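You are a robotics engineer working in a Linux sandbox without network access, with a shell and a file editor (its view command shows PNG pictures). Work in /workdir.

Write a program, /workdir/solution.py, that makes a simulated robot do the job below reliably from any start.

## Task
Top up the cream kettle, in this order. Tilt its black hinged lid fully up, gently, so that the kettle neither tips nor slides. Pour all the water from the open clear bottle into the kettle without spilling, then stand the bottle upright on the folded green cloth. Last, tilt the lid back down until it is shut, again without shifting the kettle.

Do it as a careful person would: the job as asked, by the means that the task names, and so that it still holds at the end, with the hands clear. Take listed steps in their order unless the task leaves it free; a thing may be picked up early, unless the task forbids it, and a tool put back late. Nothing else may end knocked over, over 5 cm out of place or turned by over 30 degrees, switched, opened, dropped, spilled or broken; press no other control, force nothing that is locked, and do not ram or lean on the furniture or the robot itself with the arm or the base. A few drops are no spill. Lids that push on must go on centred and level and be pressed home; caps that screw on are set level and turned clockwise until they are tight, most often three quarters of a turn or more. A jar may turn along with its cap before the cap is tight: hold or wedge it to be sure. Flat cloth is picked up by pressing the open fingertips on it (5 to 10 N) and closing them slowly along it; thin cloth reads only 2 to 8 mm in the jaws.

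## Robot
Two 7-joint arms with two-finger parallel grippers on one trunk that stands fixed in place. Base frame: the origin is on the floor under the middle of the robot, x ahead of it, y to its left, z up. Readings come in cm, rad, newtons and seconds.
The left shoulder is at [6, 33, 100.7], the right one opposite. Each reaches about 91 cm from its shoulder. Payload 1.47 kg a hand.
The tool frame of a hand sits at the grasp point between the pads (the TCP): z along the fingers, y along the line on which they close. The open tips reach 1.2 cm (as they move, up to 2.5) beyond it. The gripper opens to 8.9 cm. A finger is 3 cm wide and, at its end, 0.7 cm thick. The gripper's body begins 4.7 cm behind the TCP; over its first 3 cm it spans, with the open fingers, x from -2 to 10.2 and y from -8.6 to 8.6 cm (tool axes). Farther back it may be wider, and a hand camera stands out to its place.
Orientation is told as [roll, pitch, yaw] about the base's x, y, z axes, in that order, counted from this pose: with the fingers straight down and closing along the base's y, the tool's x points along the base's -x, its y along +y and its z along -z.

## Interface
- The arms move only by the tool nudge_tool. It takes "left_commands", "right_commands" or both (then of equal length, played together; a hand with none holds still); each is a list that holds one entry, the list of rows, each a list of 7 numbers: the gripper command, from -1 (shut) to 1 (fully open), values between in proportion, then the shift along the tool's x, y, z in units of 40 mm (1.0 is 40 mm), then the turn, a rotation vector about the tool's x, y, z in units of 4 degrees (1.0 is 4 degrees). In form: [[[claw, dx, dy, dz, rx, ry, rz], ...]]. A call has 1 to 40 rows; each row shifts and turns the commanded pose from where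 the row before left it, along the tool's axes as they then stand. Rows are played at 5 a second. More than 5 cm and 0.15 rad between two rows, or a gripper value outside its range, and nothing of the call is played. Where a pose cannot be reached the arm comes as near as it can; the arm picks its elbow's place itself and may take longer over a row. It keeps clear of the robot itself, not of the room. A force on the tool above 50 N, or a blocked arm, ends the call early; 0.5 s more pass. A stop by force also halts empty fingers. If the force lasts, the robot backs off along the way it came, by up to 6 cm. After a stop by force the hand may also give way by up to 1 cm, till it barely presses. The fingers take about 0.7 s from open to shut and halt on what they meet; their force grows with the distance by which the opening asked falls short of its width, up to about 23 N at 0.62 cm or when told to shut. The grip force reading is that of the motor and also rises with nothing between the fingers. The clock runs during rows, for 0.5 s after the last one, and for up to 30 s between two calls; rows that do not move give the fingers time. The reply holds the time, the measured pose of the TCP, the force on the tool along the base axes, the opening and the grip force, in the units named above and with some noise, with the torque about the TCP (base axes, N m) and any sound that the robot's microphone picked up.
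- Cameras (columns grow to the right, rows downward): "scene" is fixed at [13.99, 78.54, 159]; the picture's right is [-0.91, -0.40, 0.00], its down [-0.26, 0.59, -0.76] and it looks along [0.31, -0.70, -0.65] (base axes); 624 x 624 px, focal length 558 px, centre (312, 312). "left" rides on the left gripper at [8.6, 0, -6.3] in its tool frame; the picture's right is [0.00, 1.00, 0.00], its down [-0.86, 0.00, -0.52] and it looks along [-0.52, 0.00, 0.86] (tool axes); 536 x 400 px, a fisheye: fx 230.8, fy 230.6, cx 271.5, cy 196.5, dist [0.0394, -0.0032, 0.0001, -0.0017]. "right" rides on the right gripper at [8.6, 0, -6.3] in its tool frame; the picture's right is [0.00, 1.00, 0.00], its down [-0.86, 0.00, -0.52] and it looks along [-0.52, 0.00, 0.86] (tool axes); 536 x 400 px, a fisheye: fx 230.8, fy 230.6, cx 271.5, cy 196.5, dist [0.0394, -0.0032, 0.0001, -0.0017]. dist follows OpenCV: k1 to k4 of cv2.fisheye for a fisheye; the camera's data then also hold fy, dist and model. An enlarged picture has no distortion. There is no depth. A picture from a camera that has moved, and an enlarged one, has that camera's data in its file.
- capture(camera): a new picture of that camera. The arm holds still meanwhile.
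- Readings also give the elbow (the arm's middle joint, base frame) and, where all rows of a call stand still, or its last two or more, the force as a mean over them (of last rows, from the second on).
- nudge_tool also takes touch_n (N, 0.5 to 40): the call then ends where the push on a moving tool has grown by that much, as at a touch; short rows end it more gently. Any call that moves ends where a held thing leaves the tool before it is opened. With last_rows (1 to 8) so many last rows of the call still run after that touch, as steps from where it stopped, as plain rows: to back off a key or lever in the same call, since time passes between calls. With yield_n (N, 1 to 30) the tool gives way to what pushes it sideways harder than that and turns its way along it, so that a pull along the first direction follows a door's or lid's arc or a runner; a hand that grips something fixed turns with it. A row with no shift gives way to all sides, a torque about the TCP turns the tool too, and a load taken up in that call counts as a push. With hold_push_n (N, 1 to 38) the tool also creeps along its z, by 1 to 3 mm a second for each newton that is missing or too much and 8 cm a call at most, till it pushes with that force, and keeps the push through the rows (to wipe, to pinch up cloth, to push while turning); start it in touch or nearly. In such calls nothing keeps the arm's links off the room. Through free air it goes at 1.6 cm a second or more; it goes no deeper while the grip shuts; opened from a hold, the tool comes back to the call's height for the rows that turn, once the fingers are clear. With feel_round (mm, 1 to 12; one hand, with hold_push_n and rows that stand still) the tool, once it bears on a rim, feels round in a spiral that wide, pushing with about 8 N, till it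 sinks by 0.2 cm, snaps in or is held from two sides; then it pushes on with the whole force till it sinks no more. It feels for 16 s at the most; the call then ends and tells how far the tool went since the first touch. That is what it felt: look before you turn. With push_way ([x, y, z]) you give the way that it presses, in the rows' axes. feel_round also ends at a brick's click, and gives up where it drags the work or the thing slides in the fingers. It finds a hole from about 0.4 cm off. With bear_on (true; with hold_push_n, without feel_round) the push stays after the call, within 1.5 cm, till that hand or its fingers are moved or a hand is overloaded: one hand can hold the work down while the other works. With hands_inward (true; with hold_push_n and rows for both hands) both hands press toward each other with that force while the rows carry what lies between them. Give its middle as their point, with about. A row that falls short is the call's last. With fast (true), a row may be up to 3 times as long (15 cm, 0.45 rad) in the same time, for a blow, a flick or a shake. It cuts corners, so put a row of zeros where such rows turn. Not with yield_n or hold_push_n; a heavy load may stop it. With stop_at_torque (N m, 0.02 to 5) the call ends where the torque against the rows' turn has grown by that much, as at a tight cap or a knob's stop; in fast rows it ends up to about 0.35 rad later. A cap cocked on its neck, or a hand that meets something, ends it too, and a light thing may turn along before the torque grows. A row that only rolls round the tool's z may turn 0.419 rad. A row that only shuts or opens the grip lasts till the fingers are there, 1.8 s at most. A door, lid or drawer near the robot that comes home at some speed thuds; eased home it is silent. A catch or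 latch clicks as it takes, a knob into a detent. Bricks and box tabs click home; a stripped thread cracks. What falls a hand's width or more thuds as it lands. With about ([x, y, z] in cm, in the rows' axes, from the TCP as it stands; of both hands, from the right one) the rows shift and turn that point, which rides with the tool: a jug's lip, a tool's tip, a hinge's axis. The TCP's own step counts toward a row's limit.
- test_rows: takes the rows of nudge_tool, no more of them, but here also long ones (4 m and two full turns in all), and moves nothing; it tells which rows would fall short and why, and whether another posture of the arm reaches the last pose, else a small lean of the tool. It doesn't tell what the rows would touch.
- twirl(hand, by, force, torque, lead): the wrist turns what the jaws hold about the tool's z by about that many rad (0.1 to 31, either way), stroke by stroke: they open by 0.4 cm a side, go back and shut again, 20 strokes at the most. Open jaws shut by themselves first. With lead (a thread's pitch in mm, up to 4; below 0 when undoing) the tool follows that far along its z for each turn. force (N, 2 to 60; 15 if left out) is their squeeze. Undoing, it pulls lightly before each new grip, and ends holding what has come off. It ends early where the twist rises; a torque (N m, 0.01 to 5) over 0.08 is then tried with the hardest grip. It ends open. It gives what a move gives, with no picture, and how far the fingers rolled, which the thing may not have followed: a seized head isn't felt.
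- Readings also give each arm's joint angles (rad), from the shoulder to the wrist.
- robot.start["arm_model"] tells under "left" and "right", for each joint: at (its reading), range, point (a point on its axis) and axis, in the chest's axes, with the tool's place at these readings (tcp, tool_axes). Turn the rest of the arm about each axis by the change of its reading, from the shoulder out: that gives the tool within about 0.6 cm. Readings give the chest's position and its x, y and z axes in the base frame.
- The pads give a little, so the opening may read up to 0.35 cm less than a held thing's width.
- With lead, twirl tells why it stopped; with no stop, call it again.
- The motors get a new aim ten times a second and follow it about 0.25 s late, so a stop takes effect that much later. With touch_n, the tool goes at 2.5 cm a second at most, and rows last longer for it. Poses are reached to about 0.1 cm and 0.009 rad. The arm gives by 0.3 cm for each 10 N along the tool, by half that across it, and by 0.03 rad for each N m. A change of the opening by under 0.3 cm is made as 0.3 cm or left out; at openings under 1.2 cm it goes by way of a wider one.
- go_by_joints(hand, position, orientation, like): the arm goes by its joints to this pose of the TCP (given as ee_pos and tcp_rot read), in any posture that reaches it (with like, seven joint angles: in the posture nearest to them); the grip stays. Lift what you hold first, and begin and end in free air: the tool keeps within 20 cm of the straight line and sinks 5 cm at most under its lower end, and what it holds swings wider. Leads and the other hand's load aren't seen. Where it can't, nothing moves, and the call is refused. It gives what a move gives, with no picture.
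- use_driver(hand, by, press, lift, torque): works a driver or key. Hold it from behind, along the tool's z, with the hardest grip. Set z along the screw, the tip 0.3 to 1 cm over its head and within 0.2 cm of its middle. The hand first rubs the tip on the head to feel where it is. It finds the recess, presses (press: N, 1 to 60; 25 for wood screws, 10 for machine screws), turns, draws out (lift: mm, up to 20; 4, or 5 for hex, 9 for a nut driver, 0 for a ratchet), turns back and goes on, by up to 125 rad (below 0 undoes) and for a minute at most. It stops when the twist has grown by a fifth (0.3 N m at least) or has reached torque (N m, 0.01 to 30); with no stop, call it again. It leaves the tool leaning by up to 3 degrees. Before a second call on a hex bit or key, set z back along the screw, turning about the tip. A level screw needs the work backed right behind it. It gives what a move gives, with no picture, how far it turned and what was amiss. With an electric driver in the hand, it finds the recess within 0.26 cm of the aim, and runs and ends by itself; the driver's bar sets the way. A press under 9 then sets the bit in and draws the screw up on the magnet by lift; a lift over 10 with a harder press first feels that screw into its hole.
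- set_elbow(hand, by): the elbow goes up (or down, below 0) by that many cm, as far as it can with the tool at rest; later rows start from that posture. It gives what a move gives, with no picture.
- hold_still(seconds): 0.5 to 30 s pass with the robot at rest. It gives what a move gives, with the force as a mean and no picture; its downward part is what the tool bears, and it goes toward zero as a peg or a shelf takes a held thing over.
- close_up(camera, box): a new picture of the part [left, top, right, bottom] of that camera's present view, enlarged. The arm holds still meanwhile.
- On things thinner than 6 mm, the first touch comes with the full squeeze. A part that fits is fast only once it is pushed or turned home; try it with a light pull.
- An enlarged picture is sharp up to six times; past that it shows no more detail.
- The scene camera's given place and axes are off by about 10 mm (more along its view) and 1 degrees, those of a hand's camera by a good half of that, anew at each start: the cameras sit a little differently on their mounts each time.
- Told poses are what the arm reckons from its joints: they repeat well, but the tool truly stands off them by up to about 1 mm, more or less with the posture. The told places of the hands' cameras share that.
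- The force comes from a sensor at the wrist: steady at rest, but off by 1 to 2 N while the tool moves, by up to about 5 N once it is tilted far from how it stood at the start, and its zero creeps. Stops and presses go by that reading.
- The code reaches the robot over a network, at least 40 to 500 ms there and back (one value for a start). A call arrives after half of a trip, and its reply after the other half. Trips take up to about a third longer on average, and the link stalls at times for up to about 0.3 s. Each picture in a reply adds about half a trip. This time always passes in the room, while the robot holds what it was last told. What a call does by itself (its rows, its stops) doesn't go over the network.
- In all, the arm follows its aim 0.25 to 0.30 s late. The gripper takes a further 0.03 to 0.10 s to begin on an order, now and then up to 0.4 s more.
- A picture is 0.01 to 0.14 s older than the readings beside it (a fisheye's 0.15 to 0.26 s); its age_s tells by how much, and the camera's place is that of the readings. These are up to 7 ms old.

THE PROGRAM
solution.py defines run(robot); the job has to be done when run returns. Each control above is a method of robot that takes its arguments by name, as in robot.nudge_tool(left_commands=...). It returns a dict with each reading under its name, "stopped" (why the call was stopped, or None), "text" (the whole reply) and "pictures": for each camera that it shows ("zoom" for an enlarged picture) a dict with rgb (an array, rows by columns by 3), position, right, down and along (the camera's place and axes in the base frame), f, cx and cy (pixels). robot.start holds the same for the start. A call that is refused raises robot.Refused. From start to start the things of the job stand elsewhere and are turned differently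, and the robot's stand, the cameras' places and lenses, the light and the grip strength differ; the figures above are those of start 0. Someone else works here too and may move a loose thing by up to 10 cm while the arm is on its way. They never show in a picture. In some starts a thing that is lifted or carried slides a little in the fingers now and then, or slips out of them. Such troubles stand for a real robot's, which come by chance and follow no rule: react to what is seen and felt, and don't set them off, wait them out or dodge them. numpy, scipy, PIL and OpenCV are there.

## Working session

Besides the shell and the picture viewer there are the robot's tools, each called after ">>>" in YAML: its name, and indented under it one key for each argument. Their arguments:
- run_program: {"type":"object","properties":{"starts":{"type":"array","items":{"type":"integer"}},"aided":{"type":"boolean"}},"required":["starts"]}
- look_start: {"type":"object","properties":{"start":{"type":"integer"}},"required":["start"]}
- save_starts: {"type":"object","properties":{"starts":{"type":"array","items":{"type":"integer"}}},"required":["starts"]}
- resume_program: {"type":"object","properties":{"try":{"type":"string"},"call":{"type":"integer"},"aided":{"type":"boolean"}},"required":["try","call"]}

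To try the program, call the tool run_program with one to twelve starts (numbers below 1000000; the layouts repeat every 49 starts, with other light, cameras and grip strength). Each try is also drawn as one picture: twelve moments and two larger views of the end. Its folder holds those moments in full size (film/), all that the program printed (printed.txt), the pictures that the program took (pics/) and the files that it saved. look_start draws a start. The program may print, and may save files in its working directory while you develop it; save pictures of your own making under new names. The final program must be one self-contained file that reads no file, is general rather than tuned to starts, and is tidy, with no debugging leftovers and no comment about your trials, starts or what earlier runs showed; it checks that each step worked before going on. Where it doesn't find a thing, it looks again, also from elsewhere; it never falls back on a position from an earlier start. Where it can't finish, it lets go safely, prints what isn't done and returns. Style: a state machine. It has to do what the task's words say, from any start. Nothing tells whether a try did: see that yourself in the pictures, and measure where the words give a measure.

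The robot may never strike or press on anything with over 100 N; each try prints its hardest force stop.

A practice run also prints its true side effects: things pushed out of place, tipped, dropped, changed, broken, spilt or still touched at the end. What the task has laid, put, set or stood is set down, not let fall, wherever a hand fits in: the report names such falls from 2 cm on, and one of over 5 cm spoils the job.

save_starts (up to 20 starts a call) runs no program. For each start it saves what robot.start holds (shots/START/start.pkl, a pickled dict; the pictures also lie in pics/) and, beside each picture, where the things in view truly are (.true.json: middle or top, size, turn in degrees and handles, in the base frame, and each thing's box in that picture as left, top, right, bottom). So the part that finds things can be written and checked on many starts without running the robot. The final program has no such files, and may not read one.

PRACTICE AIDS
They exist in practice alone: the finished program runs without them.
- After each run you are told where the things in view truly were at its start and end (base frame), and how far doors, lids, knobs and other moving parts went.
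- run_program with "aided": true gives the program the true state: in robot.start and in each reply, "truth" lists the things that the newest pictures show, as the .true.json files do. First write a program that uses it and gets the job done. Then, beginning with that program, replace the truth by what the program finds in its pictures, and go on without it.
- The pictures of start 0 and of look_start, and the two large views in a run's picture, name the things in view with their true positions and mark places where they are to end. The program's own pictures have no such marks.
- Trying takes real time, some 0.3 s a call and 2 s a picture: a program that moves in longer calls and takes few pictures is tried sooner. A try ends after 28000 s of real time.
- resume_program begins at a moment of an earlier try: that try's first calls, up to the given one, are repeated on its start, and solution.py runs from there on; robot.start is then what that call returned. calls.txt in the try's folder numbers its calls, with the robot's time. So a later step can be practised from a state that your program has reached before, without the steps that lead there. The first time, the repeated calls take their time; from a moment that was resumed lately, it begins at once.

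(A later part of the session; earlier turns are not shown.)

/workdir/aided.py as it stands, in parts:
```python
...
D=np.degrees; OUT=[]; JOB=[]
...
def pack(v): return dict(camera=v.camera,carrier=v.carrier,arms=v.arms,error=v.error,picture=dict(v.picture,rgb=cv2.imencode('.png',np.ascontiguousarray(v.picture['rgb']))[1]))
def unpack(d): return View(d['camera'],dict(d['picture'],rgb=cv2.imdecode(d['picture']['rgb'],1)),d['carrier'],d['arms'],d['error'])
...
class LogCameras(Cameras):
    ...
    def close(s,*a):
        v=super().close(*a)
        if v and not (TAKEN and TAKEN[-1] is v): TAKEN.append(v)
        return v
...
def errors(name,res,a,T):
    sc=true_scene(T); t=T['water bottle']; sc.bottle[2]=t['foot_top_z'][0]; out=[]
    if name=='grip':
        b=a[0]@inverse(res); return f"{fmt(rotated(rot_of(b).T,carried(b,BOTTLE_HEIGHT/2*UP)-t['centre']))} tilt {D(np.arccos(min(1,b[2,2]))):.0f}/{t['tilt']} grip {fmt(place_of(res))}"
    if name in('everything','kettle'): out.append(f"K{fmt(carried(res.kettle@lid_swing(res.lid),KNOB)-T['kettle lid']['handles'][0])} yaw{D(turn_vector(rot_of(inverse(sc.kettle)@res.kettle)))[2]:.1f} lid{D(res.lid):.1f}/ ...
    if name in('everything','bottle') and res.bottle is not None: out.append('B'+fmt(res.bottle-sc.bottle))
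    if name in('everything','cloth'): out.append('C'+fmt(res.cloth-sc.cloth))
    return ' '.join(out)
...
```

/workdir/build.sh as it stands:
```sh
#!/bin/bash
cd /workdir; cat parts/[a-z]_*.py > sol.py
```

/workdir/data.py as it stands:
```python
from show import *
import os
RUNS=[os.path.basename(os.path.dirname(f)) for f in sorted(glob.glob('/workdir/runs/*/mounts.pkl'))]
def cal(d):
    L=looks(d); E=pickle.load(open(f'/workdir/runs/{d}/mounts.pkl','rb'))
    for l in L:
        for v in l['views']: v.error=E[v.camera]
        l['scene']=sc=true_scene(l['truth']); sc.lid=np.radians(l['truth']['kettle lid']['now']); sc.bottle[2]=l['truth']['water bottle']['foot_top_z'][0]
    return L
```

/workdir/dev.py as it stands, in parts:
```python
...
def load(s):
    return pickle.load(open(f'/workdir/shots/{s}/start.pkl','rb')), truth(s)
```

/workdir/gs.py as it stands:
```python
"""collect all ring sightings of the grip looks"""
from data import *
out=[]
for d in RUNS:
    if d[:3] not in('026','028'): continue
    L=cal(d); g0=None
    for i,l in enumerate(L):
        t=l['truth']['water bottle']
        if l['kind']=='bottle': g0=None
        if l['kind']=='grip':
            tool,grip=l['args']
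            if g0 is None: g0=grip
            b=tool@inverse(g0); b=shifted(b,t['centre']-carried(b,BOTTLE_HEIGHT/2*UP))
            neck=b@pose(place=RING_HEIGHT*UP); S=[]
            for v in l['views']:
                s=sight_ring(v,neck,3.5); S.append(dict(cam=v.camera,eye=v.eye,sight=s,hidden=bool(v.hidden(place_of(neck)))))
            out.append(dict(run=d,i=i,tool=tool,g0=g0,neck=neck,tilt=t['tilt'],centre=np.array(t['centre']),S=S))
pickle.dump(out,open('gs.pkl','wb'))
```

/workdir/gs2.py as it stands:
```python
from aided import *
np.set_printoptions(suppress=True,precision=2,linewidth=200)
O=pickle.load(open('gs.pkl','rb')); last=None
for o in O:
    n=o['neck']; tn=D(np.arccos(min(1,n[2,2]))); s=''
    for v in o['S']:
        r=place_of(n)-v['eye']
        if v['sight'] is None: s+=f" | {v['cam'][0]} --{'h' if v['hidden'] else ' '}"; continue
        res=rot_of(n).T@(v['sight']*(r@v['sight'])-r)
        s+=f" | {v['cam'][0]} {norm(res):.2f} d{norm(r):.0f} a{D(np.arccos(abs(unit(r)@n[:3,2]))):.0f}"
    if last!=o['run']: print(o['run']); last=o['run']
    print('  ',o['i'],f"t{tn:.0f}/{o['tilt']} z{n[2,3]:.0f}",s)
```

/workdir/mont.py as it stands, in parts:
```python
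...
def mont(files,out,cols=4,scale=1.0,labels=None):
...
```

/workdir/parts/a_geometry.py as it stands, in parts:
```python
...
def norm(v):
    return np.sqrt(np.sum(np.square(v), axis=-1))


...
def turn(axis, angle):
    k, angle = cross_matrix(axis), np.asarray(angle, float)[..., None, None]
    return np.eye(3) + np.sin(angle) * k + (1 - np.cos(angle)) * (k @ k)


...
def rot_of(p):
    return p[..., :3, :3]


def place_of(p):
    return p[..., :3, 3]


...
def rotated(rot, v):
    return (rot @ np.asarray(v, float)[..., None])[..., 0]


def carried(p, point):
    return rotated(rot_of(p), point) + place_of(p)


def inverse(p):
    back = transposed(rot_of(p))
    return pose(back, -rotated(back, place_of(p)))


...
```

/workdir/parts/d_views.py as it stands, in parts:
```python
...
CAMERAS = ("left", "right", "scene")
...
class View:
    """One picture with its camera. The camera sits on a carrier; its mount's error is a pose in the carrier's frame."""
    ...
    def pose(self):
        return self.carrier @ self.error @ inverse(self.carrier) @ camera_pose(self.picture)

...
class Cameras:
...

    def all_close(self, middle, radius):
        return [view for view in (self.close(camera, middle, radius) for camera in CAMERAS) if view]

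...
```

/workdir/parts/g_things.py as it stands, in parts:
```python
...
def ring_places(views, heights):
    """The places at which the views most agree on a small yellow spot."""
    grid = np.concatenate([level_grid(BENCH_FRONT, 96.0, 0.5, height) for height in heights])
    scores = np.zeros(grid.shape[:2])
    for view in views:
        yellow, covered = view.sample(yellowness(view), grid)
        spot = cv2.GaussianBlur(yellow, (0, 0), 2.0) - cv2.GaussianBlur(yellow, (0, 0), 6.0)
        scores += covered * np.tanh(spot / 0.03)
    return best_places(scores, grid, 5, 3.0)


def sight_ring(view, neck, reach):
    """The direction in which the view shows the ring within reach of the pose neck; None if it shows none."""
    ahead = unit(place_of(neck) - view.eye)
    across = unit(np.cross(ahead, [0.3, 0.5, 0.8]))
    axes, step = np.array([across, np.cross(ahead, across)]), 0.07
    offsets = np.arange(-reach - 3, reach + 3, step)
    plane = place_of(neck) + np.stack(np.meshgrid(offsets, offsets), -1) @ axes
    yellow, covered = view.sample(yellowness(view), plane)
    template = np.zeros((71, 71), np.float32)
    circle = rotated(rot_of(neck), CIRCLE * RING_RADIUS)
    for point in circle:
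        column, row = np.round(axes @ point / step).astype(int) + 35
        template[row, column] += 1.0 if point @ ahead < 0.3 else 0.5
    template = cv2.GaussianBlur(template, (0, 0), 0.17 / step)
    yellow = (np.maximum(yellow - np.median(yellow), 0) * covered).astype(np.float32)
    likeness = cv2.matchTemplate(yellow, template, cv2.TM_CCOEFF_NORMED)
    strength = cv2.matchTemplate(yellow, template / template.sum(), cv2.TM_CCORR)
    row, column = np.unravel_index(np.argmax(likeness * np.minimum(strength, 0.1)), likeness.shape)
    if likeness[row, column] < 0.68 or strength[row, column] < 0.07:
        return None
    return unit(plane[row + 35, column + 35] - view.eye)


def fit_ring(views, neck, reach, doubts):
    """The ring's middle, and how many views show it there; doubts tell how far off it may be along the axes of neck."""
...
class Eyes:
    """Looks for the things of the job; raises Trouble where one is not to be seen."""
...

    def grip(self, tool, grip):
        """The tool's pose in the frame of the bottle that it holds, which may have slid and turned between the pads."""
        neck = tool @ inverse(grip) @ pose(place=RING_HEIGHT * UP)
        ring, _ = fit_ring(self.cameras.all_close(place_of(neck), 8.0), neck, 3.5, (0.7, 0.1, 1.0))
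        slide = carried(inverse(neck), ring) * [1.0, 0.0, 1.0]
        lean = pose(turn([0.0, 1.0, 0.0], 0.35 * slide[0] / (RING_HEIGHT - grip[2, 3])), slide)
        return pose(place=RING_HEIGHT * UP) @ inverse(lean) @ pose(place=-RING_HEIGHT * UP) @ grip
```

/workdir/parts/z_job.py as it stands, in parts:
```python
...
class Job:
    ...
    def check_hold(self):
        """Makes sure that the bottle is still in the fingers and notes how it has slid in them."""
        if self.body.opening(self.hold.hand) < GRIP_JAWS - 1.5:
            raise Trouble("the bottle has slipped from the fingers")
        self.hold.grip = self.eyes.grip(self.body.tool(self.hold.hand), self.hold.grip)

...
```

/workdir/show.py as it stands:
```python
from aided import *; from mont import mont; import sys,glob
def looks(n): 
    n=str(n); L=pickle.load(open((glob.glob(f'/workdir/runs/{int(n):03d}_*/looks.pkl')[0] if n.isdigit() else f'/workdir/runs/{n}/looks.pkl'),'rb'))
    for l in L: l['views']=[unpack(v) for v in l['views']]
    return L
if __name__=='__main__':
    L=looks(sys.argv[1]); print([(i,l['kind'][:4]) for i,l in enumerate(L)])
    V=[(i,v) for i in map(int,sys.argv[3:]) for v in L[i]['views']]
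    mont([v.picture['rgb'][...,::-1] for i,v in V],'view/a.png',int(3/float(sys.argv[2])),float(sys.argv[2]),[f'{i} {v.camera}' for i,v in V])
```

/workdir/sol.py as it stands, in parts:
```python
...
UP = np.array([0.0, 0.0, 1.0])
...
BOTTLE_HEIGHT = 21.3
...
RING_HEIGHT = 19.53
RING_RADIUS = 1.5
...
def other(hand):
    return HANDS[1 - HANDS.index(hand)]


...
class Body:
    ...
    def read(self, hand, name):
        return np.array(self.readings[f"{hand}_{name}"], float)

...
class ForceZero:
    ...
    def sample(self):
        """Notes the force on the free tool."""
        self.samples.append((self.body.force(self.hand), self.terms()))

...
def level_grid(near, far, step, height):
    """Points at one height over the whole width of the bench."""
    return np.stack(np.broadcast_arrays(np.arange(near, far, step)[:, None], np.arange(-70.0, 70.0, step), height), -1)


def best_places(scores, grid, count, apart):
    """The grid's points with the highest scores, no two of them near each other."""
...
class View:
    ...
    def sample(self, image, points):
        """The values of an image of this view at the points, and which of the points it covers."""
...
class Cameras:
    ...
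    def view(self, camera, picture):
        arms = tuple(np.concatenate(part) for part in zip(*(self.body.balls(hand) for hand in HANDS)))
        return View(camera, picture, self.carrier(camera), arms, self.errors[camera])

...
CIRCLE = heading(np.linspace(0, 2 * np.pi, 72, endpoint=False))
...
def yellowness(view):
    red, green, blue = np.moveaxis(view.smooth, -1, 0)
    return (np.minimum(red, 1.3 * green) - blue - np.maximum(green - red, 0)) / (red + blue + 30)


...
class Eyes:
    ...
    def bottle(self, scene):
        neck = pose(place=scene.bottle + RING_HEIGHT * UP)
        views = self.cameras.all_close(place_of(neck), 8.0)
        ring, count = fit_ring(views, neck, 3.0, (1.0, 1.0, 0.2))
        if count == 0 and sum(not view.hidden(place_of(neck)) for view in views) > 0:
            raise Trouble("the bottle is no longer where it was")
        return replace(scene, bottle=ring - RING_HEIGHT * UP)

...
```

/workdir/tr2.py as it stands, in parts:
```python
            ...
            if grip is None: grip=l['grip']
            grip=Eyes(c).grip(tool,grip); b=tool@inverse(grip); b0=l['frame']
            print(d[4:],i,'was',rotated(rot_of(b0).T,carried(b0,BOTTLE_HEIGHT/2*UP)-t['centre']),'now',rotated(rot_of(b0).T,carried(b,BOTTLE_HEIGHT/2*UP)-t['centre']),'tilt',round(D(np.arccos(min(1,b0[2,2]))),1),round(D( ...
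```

View /workdir/view/a.png

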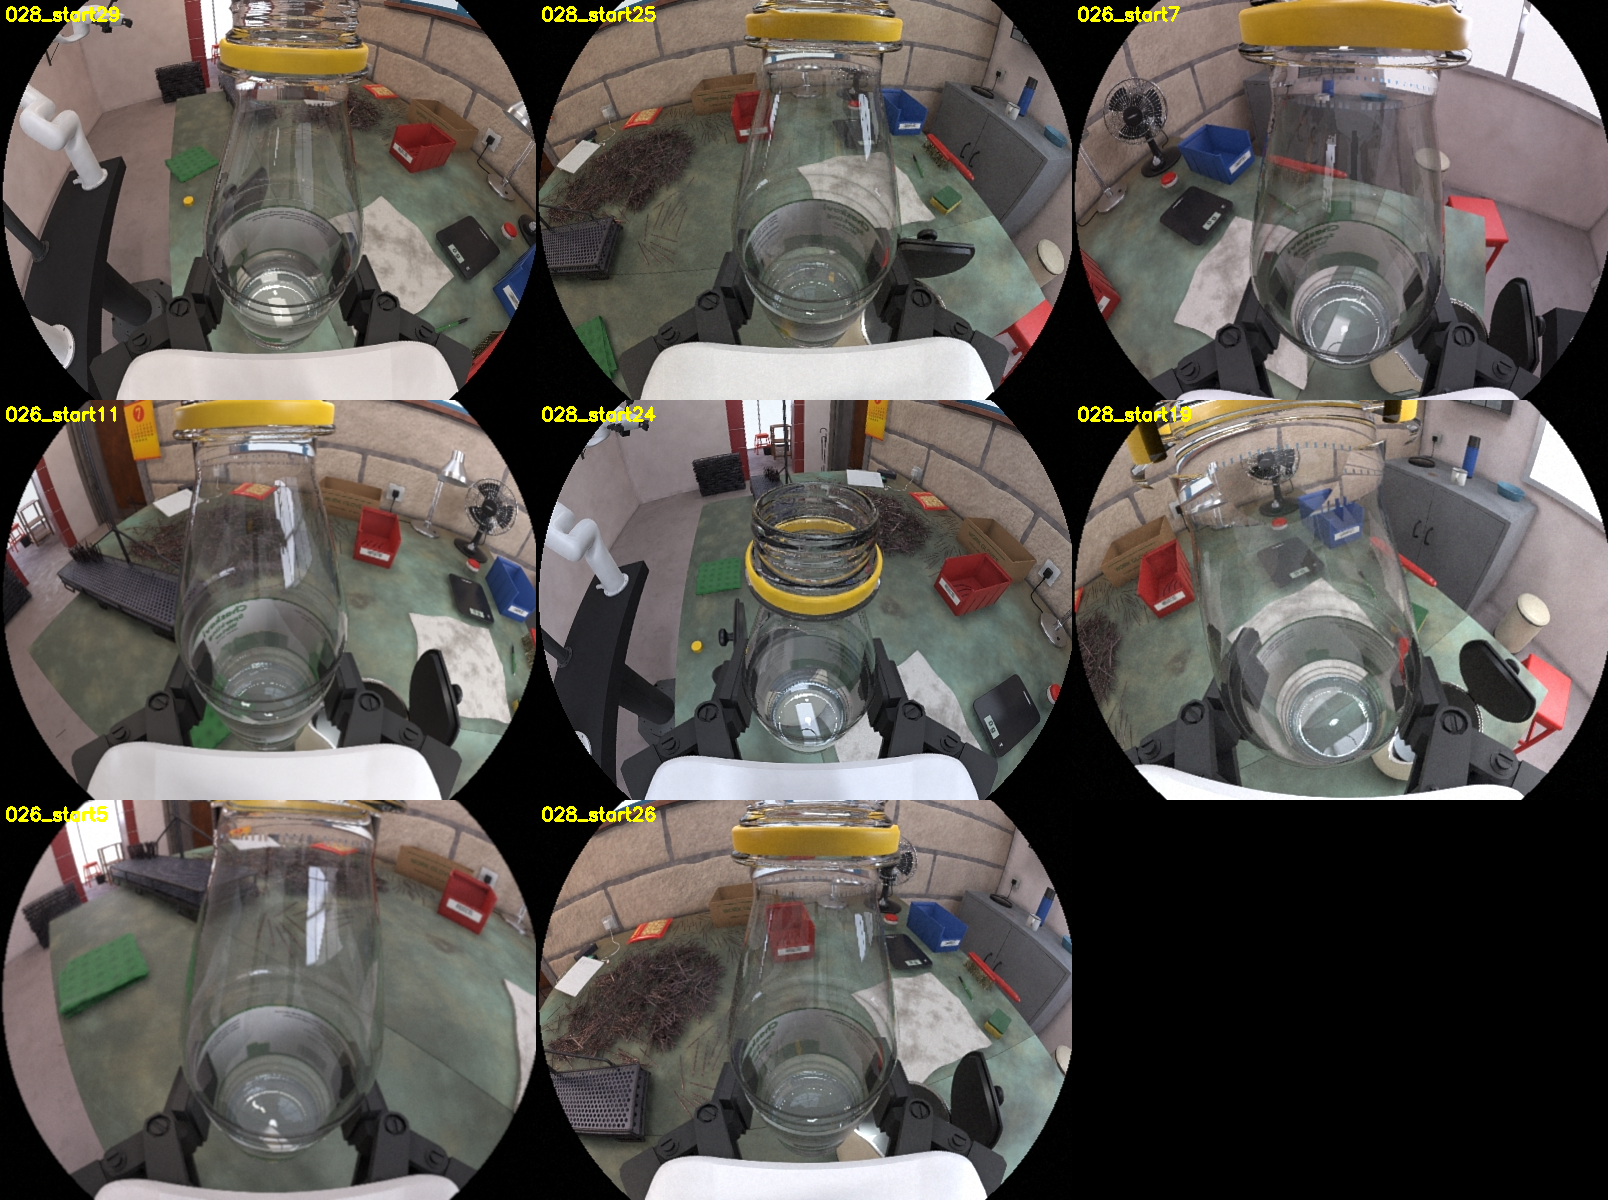

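```bash
cd /workdir && python - <<'EOF'
import re
p='parts/g_things.py'; s=open(p).read()
old=s[s.index("    circle = rotated(rot_of(neck), CIRCLE * RING_RADIUS)"):s.index("    template = cv2.GaussianBlur(template")]
new='''    for point in rotated(rot_of(neck), CIRCLE * RING_RADIUS):
        depth = point @ ahead / max(norm(place_of(neck) - view.eye), 3.0)
        column, row = np.round(axes @ point / (1 + depth) / step).astype(int) + 35
        template[row, column] += 1.0 if point @ ahead < 0.3 else 0.5 / (1 + depth) ** 4
'''
s=s.replace(old,new); open(p,'w').write(s)
EOF
./build.sh; OMP_NUM_THREADS=1 python gs.py; python gs2.py | grep "d[3-7] \|^0" | awk '{print}' | cut -c1-90 | head -120
```

```text
026_start10
026_start11
   11 t0/0 z97  | l 0.31 d5 a87 | r 0.23 d81 a59 | s 0.10 d86 a5
   12 t0/0 z124  | l 0.40 d5 a86 | r --h | s 0.20 d60 a7
   21 t0/0 z111  | l 0.35 d5 a86 | r 0.27 d93 a73 | s 0.13 d76 a19
   23 t0/0 z101  | l 0.35 d5 a86 | r 0.27 d97 a67 | s 0.06 d86 a17
026_start12
026_start13
   14 t0/0 z97  | l 0.31 d5 a87 | r 0.26 d87 a62 | s 0.26 d104 a5
026_start14
026_start5
026_start7
   11 t0/0 z97  | l 0.56 d4 a81 | r 0.31 d80 a59 | s 0.14 d93 a5
   12 t0/0 z123  | l 0.56 d4 a82 | r 0.50 d70 a77 | s 0.34 d67 a7
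   13 t0/0 z124  | l 0.44 d4 a82 | r 0.50 d54 a74 | s 0.06 d70 a19
   15 t32/31 z113  | l 0.50 d4 a82 | r 0.20 d53 a34 | s 0.26 d81 a45
   17 t57/57 z106  | l 0.51 d4 a82 | r 0.08 d56 a21 | s 0.35 d88 a69
   19 t120/120 z102  | l 0.64 d4 a81 | r 0.43 d56 a75 | s 0.40 d92 a48
   20 t0/0 z124  | l 0.44 d4 a82 | r 0.53 d54 a75 | s 0.06 d70 a19
   21 t0/0 z111  | l 0.47 d4 a83 | r 0.28 d96 a73 | s 0.46 d87 a25
   23 t1/0 z100  | l 0.50 d4 a82 | r 0.28 d99 a67 | s 0.43 d97 a21
026_start8
028_start15
028_start16
028_start17
028_start18
028_start19
028_start20
028_start23
028_start24
   12 t0/0 z96  | l 0.37 d80 a58 | r 0.30 d6 a61 | s 0.08 d89 a11
   13 t0/1 z121  | l 0.50 d70 a76 | r 0.06 d6 a57 | s -- 
   14 t2/0 z125  | l 0.52 d101 a81 | r 0.11 d6 a52
   16 t33/31 z115  | l 0.57 d98 a49 | r 0.08 d6 a52 | s 0.17 d75 a10
   21 t2/1 z125  | l 0.64 d101 a82 | r 0.15 d6 a53
   23 t2/1 z126  | l 0.57 d101 a82 | r 0.15 d6 a53
   24 t2/1 z111  | l 0.55 d50 a57 | r 0.08 d6 a52 | s 0.13 d78 a22
   26 t1/1 z100  | l 0.51 d57 a48 | r 0.16 d6 a53 | s 0.20 d88 a20
028_start25
   11 t0/1 z97  | l 0.60 d6 a81 | r 0.35 d84 a61 | s 0.20 d100 a5
   12 t0/0 z123  | l 0.60 d6 a82 | r 0.45 d75 a78 | s 0.35 d74 a6
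   13 t0/0 z123  | l 0.54 d6 a82 | r 0.40 d53 a73 | s -- 
   15 t32/32 z113  | l 0.64 d6 a82 | r 0.15 d52 a34 | s 0.39 d91 a54
   17 t57/57 z105  | l 0.61 d6 a82 | r 0.31 d55 a24 | s 0.36 d99 a78
   19 t120/120 z102  | l 0.78 d6 a80 | r 0.64 d56 a77 | s 0.36 d103 a39
   20 t0/0 z123  | l 0.57 d5 a81 | r 0.44 d52 a73 | s 0.17 d80 a22
   21 t0/1 z110  | l 0.35 d5 a70 | r --  | s 0.35 d92 a19
   23 t1/0 z101  | l 0.49 d5 a69 | r --h | s 0.28 d101 a18
028_start26
   11 t0/0 z97  | l 0.46 d5 a80 | r 0.18 d86 a62 | s 0.35 d106 a1
   12 t0/0 z123  | l 0.37 d5 a80 | r 0.08 d78 a79 | s 0.41 d80 a0
   15 t31/31 z113  | l 0.43 d5 a80 | r 0.08 d77 a46 | s 0.13 d92 a38
028_start27
028_start29
```

```bash
cd /workdir && python - <<'EOF'
p='parts/g_things.py'; s=open(p).read()
old=s[s.index("    for point in rotated(rot_of(neck), CIRCLE * RING_RADIUS):"):s.index("    template = cv2.GaussianBlur(template")]
new='''    for point in rotated(rot_of(neck), CIRCLE * RING_RADIUS):
        column, row = np.round(axes @ point / step).astype(int) + 35
        template[row, column] += 1.0 if point @ ahead < 0.3 else 0.5
'''
s=s.replace(old,new)
old=s[s.index("    def grip(self, tool, grip):"):]
new='''    def grip(self, hand, tool, grip):
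        """The tool's pose in the frame of the bottle that it holds, which may have slid and turned between the pads.

        A slide counts only if it is more than the cameras that show it can be wrong by."""
        neck = tool @ inverse(grip) @ pose(place=RING_HEIGHT * UP)
        views = self.cameras.all_close(place_of(neck), 8.0, (other(hand), "scene"))
        ring, count = fit_ring(views, neck, 3.5, (0.5, 0.5, 0.5))
        slide = carried(inverse(neck), ring) * [1.0, 0.0, 1.0]
        if norm(slide) < (0.5 if count > 1 else 1.0):
            return grip
        lean = pose(turn([0.0, 1.0, 0.0], 0.35 * slide[0] / (RING_HEIGHT - grip[2, 3])), slide)
        return pose(place=RING_HEIGHT * UP) @ inverse(lean) @ pose(place=-RING_HEIGHT * UP) @ grip
'''
s=s.replace(old,new); open(p,'w').write(s)
p='parts/d_views.py'; s=open(p).read()
s=s.replace('''    def all_close(self, middle, radius):
        return [view for view in (self.close(camera, middle, radius) for camera in CAMERAS) if view]''','''    def all_close(self, middle, radius, cameras=CAMERAS):
        return [view for view in (self.close(camera, middle, radius) for camera in cameras) if view]''')
open(p,'w').write(s)
p='parts/z_job.py'; s=open(p).read()
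s=s.replace("self.eyes.grip(self.body.tool(self.hold.hand), self.hold.grip)","self.eyes.grip(self.hold.hand, self.body.tool(self.hold.hand), self.hold.grip)")
open(p,'w').write(s)
p='aided.py'; s=open(p).read()
s=s.replace("b=a[0]@inverse(res)","b=a[-2]@inverse(res)")
open(p,'w').write(s)
EOF
./build.sh; cat > tr3.py <<'EOF'
from data import *
np.set_printoptions(suppress=True,precision=2,linewidth=200)
class C:
    def all_close(s,a,b,cams): return [v for v in s.views if v.camera in cams]
for d in RUNS:
    if d[:3] not in sys.argv[1:]: continue
    L=cal(d); grip=None; E=[];T=[];G=[]
    for i,l in enumerate(L):
        t=l['truth']['water bottle']
        if l['kind']=='bottle': grip=None
        if l['kind']=='grip' or (l['kind']=='held' and 'grip' in l):
            c=C(); c.views=l['views']
            tool,g=l['args'][-2:] if l['kind']=='grip' else (l['frame']@l['grip'],l['grip'])
            if grip is None: grip=g
            far=[v for v in c.views if v.camera!='scene' and norm(place_of(v.carrier)-place_of(tool))>1]
            hand=other(far[0].camera) if far else [v.camera for v in c.views+[View('left',0,0,0)] if v.camera!='scene'][0]
            grip=Eyes(c).grip(hand,tool,grip); b=tool@inverse(grip)
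            E.append(rotated(rot_of(b).T,carried(b,BOTTLE_HEIGHT/2*UP)-t['centre'])); T.append(D(np.arccos(min(1,b[2,2])))-t['tilt']); G.append(place_of(grip))
    if E: print(d,'err',np.abs(E).max(0),'tilt',np.abs(T).max().round(1),'slid',np.ptp(G,axis=0),'changes',len({tuple(g) for g in G})-1)
EOF
OMP_NUM_THREADS=1 python tr3.py 024 026 028
```

```text
024_start1 err [0.44 0.05 1.33] tilt 1.0 slid [1.14 0.   0.78] changes 2
024_start2 err [0.08 0.13 0.15] tilt 0.8 slid [0. 0. 0.] changes 0
024_start21 err [0.11 0.14 0.14] tilt 0.7 slid [0. 0. 0.] changes 0
024_start22 err [0.15 0.12 0.58] tilt 0.5 slid [0.06 0.   0.65] changes 1
024_start3 err [0.08 0.05 0.14] tilt 0.4 slid [0. 0. 0.] changes 0
024_start4 err [0.13 0.14 0.12] tilt 0.9 slid [0. 0. 0.] changes 0
024_start40 err [0.3  0.19 0.52] tilt 1.0 slid [0.34 0.   0.73] changes 2
024_start6 err [0.2  0.04 0.5 ] tilt 0.6 slid [0.41 0.   0.38] changes 1
026_start10 err [0.07 0.09 0.14] tilt 0.3 slid [0. 0. 0.] changes 0
026_start11 err [0.1  0.08 0.15] tilt 0.5 slid [0. 0. 0.] changes 0
026_start12 err [0.07 0.07 0.2 ] tilt 0.8 slid [0. 0. 0.] changes 0
026_start13 err [0.35 0.09 0.31] tilt 0.6 slid [0.16 0.   0.54] changes 1
026_start14 err [0.21 0.15 0.29] tilt 0.8 slid [0. 0. 0.] changes 0
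026_start5 err [0.16 0.06 0.21] tilt 0.8 slid [0. 0. 0.] changes 0
026_start7 err [0.09 0.09 0.42] tilt 0.6 slid [0. 0. 0.] changes 0
026_start8 err [0.19 0.16 0.36] tilt 0.5 slid [0. 0. 0.] changes 0
028_start15 err [0.14 0.09 0.31] tilt 0.7 slid [0. 0. 0.] changes 0
028_start16 err [0.18 0.07 0.44] tilt 0.5 slid [0.14 0.   0.46] changes 1
028_start17 err [0.05 0.09 0.27] tilt 0.7 slid [0. 0. 0.] changes 0
028_start18 err [0.31 0.05 0.13] tilt 1.7 slid [0.6  0.   0.55] changes 1
028_start19 err [0.37 0.1  0.9 ] tilt 2.8 slid [0.82 0.   1.13] changes 2
028_start20 err [0.22 0.07 0.71] tilt 0.5 slid [0.11 0.   0.62] changes 2
028_start23 err [0.32 0.07 0.53] tilt 0.9 slid [0.15 0.   0.88] changes 1
028_start24 err [0.18 0.08 1.28] tilt 1.4 slid [0.27 0.   0.91] changes 1
028_start25 err [0.62 0.05 1.37] tilt 0.9 slid [0. 0. 0.] changes 0
028_start26 err [0.13 0.1  0.29] tilt 0.5 slid [0. 0. 0.] changes 0
028_start27 err [0.24 0.26 0.27] tilt 0.9 slid [0. 0. 0.] changes 0
028_start29 err [0.24 0.07 0.65] tilt 0.7 slid [0. 0. 0.] changes 0
```

```bash
cd /workdir && python - <<'EOF'
p='parts/g_things.py'; s=open(p).read()
s=s.replace("def grip(self, hand, tool, grip):","def grip(self, tool, grip):")
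s=s.replace('''        views = self.cameras.all_close(place_of(neck), 8.0, (other(hand), "scene"))
        ring, count = fit_ring(views, neck, 3.5, (0.5, 0.5, 0.5))
''','''        ring, count = fit_ring(self.cameras.all_close(place_of(neck), 8.0), neck, 3.5, (0.5, 0.5, 0.5))
''')
open(p,'w').write(s)
p='parts/d_views.py'; s=open(p).read()
s=s.replace('''    def all_close(self, middle, radius, cameras=CAMERAS):
        return [view for view in (self.close(camera, middle, radius) for camera in cameras) if view]''','''    def all_close(self, middle, radius):
        return [view for view in (self.close(camera, middle, radius) for camera in CAMERAS) if view]''')
open(p,'w').write(s)
p='parts/z_job.py'; s=open(p).read()
s=s.replace("self.eyes.grip(self.hold.hand, self.body.tool(self.hold.hand), self.hold.grip)","self.eyes.grip(self.body.tool(self.hold.hand), self.hold.grip)")
open(p,'w').write(s)
s=open('tr3.py').read().replace("def all_close(s,a,b,cams): return [v for v in s.views if v.camera in cams]","def all_close(s,a,b): return s.views").replace("grip(hand,tool,grip)","grip(tool,grip)")
open('tr3.py','w').write(s)
EOF
./build.sh; OMP_NUM_THREADS=1 python tr3.py 024 026 028
```

```text
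024_start1 err [0.45 0.05 1.17] tilt 1.5 slid [1.81 0.   2.1 ] changes 3
024_start2 err [0.08 0.13 0.15] tilt 0.8 slid [0. 0. 0.] changes 0
024_start21 err [0.11 0.14 0.14] tilt 0.7 slid [0. 0. 0.] changes 0
024_start22 err [0.15 0.12 0.58] tilt 0.5 slid [0.06 0.   0.65] changes 1
024_start3 err [0.08 0.05 0.14] tilt 0.4 slid [0. 0. 0.] changes 0
024_start4 err [0.13 0.14 0.12] tilt 0.9 slid [0. 0. 0.] changes 0
024_start40 err [0.3  0.19 0.52] tilt 1.0 slid [0.34 0.   0.73] changes 2
024_start6 err [0.19 0.04 0.38] tilt 0.5 slid [0.46 0.   0.53] changes 1
026_start10 err [0.07 0.09 0.14] tilt 0.3 slid [0. 0. 0.] changes 0
026_start11 err [0.1  0.08 0.15] tilt 0.5 slid [0. 0. 0.] changes 0
026_start12 err [0.07 0.07 0.2 ] tilt 0.8 slid [0. 0. 0.] changes 0
026_start13 err [0.35 0.09 0.31] tilt 0.6 slid [0.16 0.   0.53] changes 1
026_start14 err [0.21 0.15 0.29] tilt 0.8 slid [0. 0. 0.] changes 0
026_start5 err [0.16 0.06 0.21] tilt 0.8 slid [0. 0. 0.] changes 0
026_start7 err [0.09 0.09 0.42] tilt 0.6 slid [0. 0. 0.] changes 0
026_start8 err [0.19 0.16 0.36] tilt 0.5 slid [0. 0. 0.] changes 0
028_start15 err [0.14 0.09 0.31] tilt 0.7 slid [0. 0. 0.] changes 0
028_start16 err [0.18 0.07 0.44] tilt 0.5 slid [0.14 0.   0.46] changes 1
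028_start17 err [0.05 0.09 0.27] tilt 0.7 slid [0. 0. 0.] changes 0
028_start18 err [0.31 0.05 0.13] tilt 1.7 slid [0.6  0.   0.55] changes 1
028_start19 err [0.37 0.1  0.9 ] tilt 2.8 slid [0.82 0.   1.13] changes 2
028_start20 err [0.22 0.07 0.71] tilt 0.5 slid [0.11 0.   0.62] changes 2
028_start23 err [0.32 0.07 0.53] tilt 0.9 slid [0.15 0.   0.88] changes 1
028_start24 err [0.41 0.08 0.45] tilt 0.8 slid [0.4  0.   0.66] changes 2
028_start25 err [0.42 0.05 0.37] tilt 0.6 slid [0.2  0.   1.44] changes 1
028_start26 err [0.13 0.1  0.29] tilt 0.5 slid [0. 0. 0.] changes 0
028_start27 err [0.24 0.26 0.27] tilt 0.9 slid [0. 0. 0.] changes 0
028_start29 err [0.24 0.07 0.65] tilt 0.7 slid [0. 0. 0.] changes 0
```

```bash
cd /workdir && grep -n "eye\|no standing" runs/028_start15/trace.txt | head -24 | cut -c1-170; grep -n "s: \|route\|way\|posture" runs/028_start24/trace.txt | cut -c1-200
```

```text
2:    eye 0 calibrate 
4:    eye 1 everything K[-0.13 -0.15 -0.03] yaw0.1 lid-0.0/-0.0 B[-0.08 -0.19  0.17] C[-0.3  0.  -0.1]
7:    eye 2 kettle K[ 0.03 -0.02 -0.  ] yaw0.2 lid-0.0/-0.0
8:    eye 3 kettle K[-0.   -0.04  0.01] yaw0.2 lid0.0/-0.0
9:    eye 4 kettle K[ 0.   -0.04  0.02] yaw0.3 lid0.0/-0.0
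42:    eye 5 everything TROUBLE no standing bottle is to be seen
43:  no standing bottle is to be seen
44:    eye 6 everything TROUBLE no standing bottle is to be seen
45:  no standing bottle is to be seen
46:    eye 7 everything TROUBLE no standing bottle is to be seen
47:  no standing bottle is to be seen
48:    eye 8 everything K[-0.07 -0.16 -0.1 ] yaw0.0 lid82.0/82.0 B[-0.07 -0.16  0.23] C[-0.3  0.  -0.1]
51:    eye 9 bottle B[-0.08 -0.    0.18]
52:    eye 10 bottle B[-0.09 -0.08  0.21]
53:    eye 11 bottle B[-0.08 -0.11  0.2 ]
54:    eye 12 bottle B[-0.1  -0.03  0.21]
55:    eye 13 bottle B[-0.09 -0.06  0.21]
56:    eye 14 grip [-0.01  0.03  0.01] tilt 0/1 grip [-0.65  0.    9.52]
58:    eye 15 grip [-0.06  0.03  0.  ] tilt 0/0 grip [-0.59  0.    9.55]
59:    eye 16 grip [0.02 0.03 0.14] tilt 0/0 grip [-0.64  0.    9.41]
60:    eye 17 kettle K[-0.03 -0.04 -0.13] yaw0.0 lid81.3/82.0
61:    eye 18 grip [-0.12 -0.02 -0.19] tilt 32/32 grip [-0.56  0.    9.76]
62:    eye 19 kettle K[-0.13 -0.25 -0.1 ] yaw0.0 lid82.0/82.0
63:    eye 20 grip [-0.04  0.03  0.39] tilt 57/57 grip [-0.69  0.    9.15]
1:0 s: survey the bench
3:57 s: see what is left to do
5:57 s: tilt the lid up
6:    lid way {spin:-1.65 lean:-0.95 slip:0. score:1. hand:right} 
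7:  the right arm has taken another posture than it was to
8:102 s: get clear
9:102 s: see what is left to do
11:116 s: tilt the lid up
12:    lid way {spin:-1.64 lean:-0.83 slip:0. score:1. hand:right} 
38:216 s: see what is left to do
40:222 s: take the bottle
41:    take way {facing:-0.48 score:1. hand:right pour:{facing:-0.97 veer:-0.38 wary:1. score:1. hand:right}} [-0.6  0.   9.3] 
48:298 s: pour the water into the kettle
57:375 s: stand the bottle down
59:    stand way {facing:0.69 score:1. hand:right} [54.  22.5 78. ] 
60:  no clear route for the right arm
61:375 s: get clear
62:383 s: see what is left to do
64:383 s: stand the bottle down
66:    stand way {facing:0.66 score:1. hand:right} [54.  22.5 78. ] 
72:438 s: see what is left to do
74:448 s: tilt the lid shut
75:    lid way {spin:-1.63 lean:-0.88 slip:0. score:1. hand:right} 
99:555 s: see what is left to do
```

```bash
cd /workdir && OMP_NUM_THREADS=1 python show.py 028_start15 0.45 5 >/dev/null
```

```text
(no output)
```

View /workdir/view/a.png

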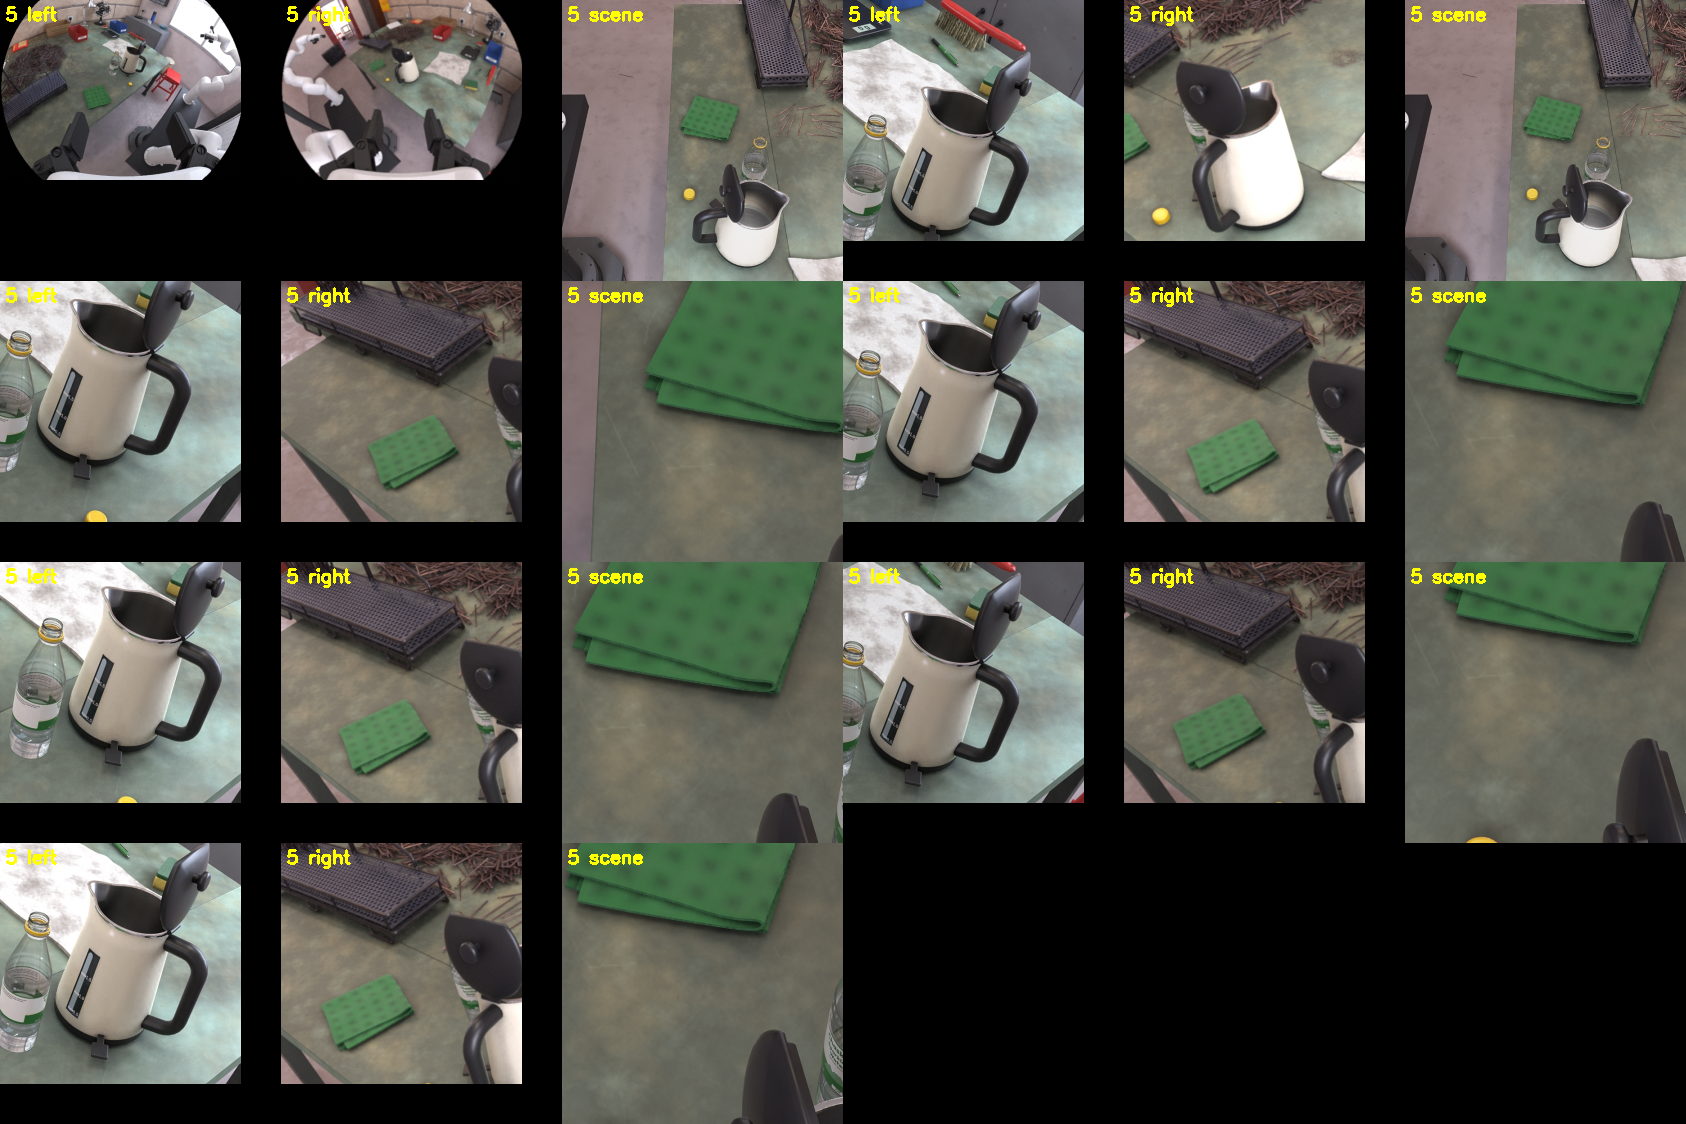

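```bash
cd /workdir && cat > rp.py <<'EOF'
from data import *
import os
if not os.path.exists('ev.pkl'):
    S=[]
    for d in RUNS:
        for i,l in enumerate(cal(d)):
            if l['kind']=='everything' and len(l['views'])>=3 and l['truth']['water bottle']['tilt']<2 and l['scene'].bottle[2]<79:
                S.append((d,i,[pack(v) for v in l['views'][:3]],l['scene'].bottle))
    pickle.dump(S,open('ev.pkl','wb'))
S=pickle.load(open('ev.pkl','rb'))
heights=BENCH+RING_HEIGHT+np.array([0.0,CLOTH_THICKNESS])
grid=np.concatenate([level_grid(BENCH_FRONT,96.0,0.5,h) for h in heights])
R={}
for d,i,V,b in S:
    V=[unpack(v) for v in V]; Y=[v.sample(yellowness(v),grid) for v in V]; ring=b+RING_HEIGHT*UP
    def rank(sc):
        P=best_places(sc,grid,12,3.0); k=[j for j,p in enumerate(P) if norm(p-ring)<2.6]; return k[0] if k else 12
    G=lambda y,s: cv2.GaussianBlur(y,(0,0),s)
    def spots(clip,s1,s2,k):
        out=[]
        for y,c in Y:
            if clip is not None: y=np.maximum(y,np.median(y[c])+clip)
            out.append(c*np.tanh((G(y,s1)-G(y,s2))/k))
        return np.sort(out,0)
    for name,a in dict(old=(None,2,6,.03),c0=(0,2,6,.03),c1=(0.02,2,6,.02),c2=(0,2,4,.015),c3=(0,1.5,4,.03)).items():
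        s=spots(*a)
        for n2,sc in dict(sum=s.sum(0),second=s[1],mix=s[1]+0.3*s[0],pos=s[1]+0.5*np.maximum(s[0],0)).items(): R.setdefault(name+n2,[]).append(rank(sc))
for k,v in R.items(): print(k,np.bincount(v,minlength=13))
EOF
OMP_NUM_THREADS=1 python rp.py
```

```text
oldsum [90  1  0  0  0  0  1  1  0  0  0  0  2]
oldsecond [90  3  1  0  1  0  0  0  0  0  0  0  0]
oldmix [91  1  0  0  0  0  1  0  0  0  0  1  1]
oldpos [90  1  0  0  1  1  1  0  0  0  0  0  1]
c0sum [93  2  0  0  0  0  0  0  0  0  0  0  0]
c0second [94  1  0  0  0  0  0  0  0  0  0  0  0]
c0mix [95  0  0  0  0  0  0  0  0  0  0  0  0]
c0pos [95  0  0  0  0  0  0  0  0  0  0  0  0]
c1sum [94  1  0  0  0  0  0  0  0  0  0  0  0]
c1second [92  3  0  0  0  0  0  0  0  0  0  0  0]
c1mix [95  0  0  0  0  0  0  0  0  0  0  0  0]
c1pos [95  0  0  0  0  0  0  0  0  0  0  0  0]
c2sum [93  0  1  0  1  0  0  0  0  0  0  0  0]
c2second [94  1  0  0  0  0  0  0  0  0  0  0  0]
c2mix [95  0  0  0  0  0  0  0  0  0  0  0  0]
c2pos [95  0  0  0  0  0  0  0  0  0  0  0  0]
c3sum [95  0  0  0  0  0  0  0  0  0  0  0  0]
c3second [93  2  0  0  0  0  0  0  0  0  0  0  0]
c3mix [95  0  0  0  0  0  0  0  0  0  0  0  0]
c3pos [95  0  0  0  0  0  0  0  0  0  0  0  0]
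```

```bash
cd /workdir && python - <<'EOF'
p='parts/g_things.py'; s=open(p).read()
old=s[s.index("        spot = cv2.GaussianBlur(yellow, (0, 0), 2.0)"):s.index("        scores += covered * np.tanh(spot")]
new='''        yellow = np.maximum(yellow, np.median(yellow))
        spot = cv2.GaussianBlur(yellow, (0, 0), 1.5) - cv2.GaussianBlur(yellow, (0, 0), 4.0)
'''
s=s.replace(old,new); open(p,'w').write(s)
s=open('rp.py').read().replace("np.median(y[c])","np.median(y)"); open('rp.py','w').write(s)
EOF
./build.sh; OMP_NUM_THREADS=1 python rp.py | grep c3; cat > o2.py <<'EOF'
from data import *
L=cal('028_start18'); print([(i,l['kind'][:4],len(l['views'])) for i,l in enumerate(L)]); print(L[-1]['truth']['water bottle']); print(L[-1]['truth'].keys())
V=L[22]['views'][:6]
mont([v.picture['rgb'][...,::-1] for v in V],'view/a.png',3,1.0,[v.camera for v in V])
EOF
OMP_NUM_THREADS=1 python o2.py; cat runs/028_start18/printed.txt | tail -12; sed -n '/go_by/p' runs/028_start18/calls.txt | sed -n 60,75p; wc -l runs/028_start18/calls.txt
```

```text
c3sum [95  0  0  0  0  0  0  0  0  0  0  0  0]
c3second [93  2  0  0  0  0  0  0  0  0  0  0  0]
c3mix [95  0  0  0  0  0  0  0  0  0  0  0  0]
c3pos [95  0  0  0  0  0  0  0  0  0  0  0  0]
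[(0, 'cali', 10), (1, 'ever', 9), (2, 'kett', 3), (3, 'kett', 3), (4, 'kett', 3), (5, 'ever', 9), (6, 'bott', 3), (7, 'bott', 3), (8, 'bott', 2), (9, 'bott', 2), (10, 'bott', 2), (11, 'grip', 2), (12, 'grip', 2), (13, 'grip', 2), (14, 'kett', 3), (15, 'grip', 2), (16, 'kett', 3), (17, 'grip', 2), (18, 'kett', 2), (19, 'grip', 2), (20, 'grip', 2), (21, 'ever', 21), (22, 'ever', 21), (23, 'ever', 21), (24, 'ever', 20), (25, 'ever', 21), (26, 'ever', 21), (27, 'ever', 21), (28, 'ever', 21), (29, 'ever', 21), (30, 'ever', 21), (31, 'ever', 21), (32, 'ever', 21), (33, 'ever', 21), (34, 'ever', 21), (35, 'ever', 21), (36, 'ever', 21), (37, 'ever', 21), (38, 'ever', 21), (39, 'ever', 21), (40, 'ever', 21), (41, 'ever', 21), (42, 'ever', 21), (43, 'ever', 21), (44, 'ever', 21), (45, 'ever', 21)]
{'name': 'water bottle', 'centre': [84.2, -5.9, 79.2], 'size': [6.4, 6.4, 21.3], 'yaw': 33.0, 'tilt': 90, 'foot_top_z': [74.7, 83.7]}
dict_keys(['kettle lid', 'water bottle', 'kettle', 'folded cleaning cloth', 'lid', 'kettle switch', 'stained cotton rag', 'sponge', 'steel strip'])
  no standing bottle is to be seen
  no standing bottle is to be seen
  no standing bottle is to be seen
  no standing bottle is to be seen
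  not everything was found
  no standing bottle is to be seen
  no standing bottle is to be seen
  no standing bottle is to be seen
  no standing bottle is to be seen
  no standing bottle is to be seen
  not everything was found
Could not see what is left to do. Not done: standing the empty bottle on the cloth, shutting the lid.
158 227.8 s go_by_joints
187 278.5 s go_by_joints
188 279.9 s go_by_joints
192 287.2 s go_by_joints
193 288.6 s go_by_joints
194 289.9 s go_by_joints
195 291.3 s go_by_joints
196 292.6 s go_by_joints
218 304.1 s go_by_joints
219 305.4 s go_by_joints
220 306.3 s go_by_joints
242 318.2 s go_by_joints
243 319.8 s go_by_joints
244 321.1 s go_by_joints
245 322.4 s go_by_joints
246 323.7 s go_by_joints
890 runs/028_start18/calls.txt
```

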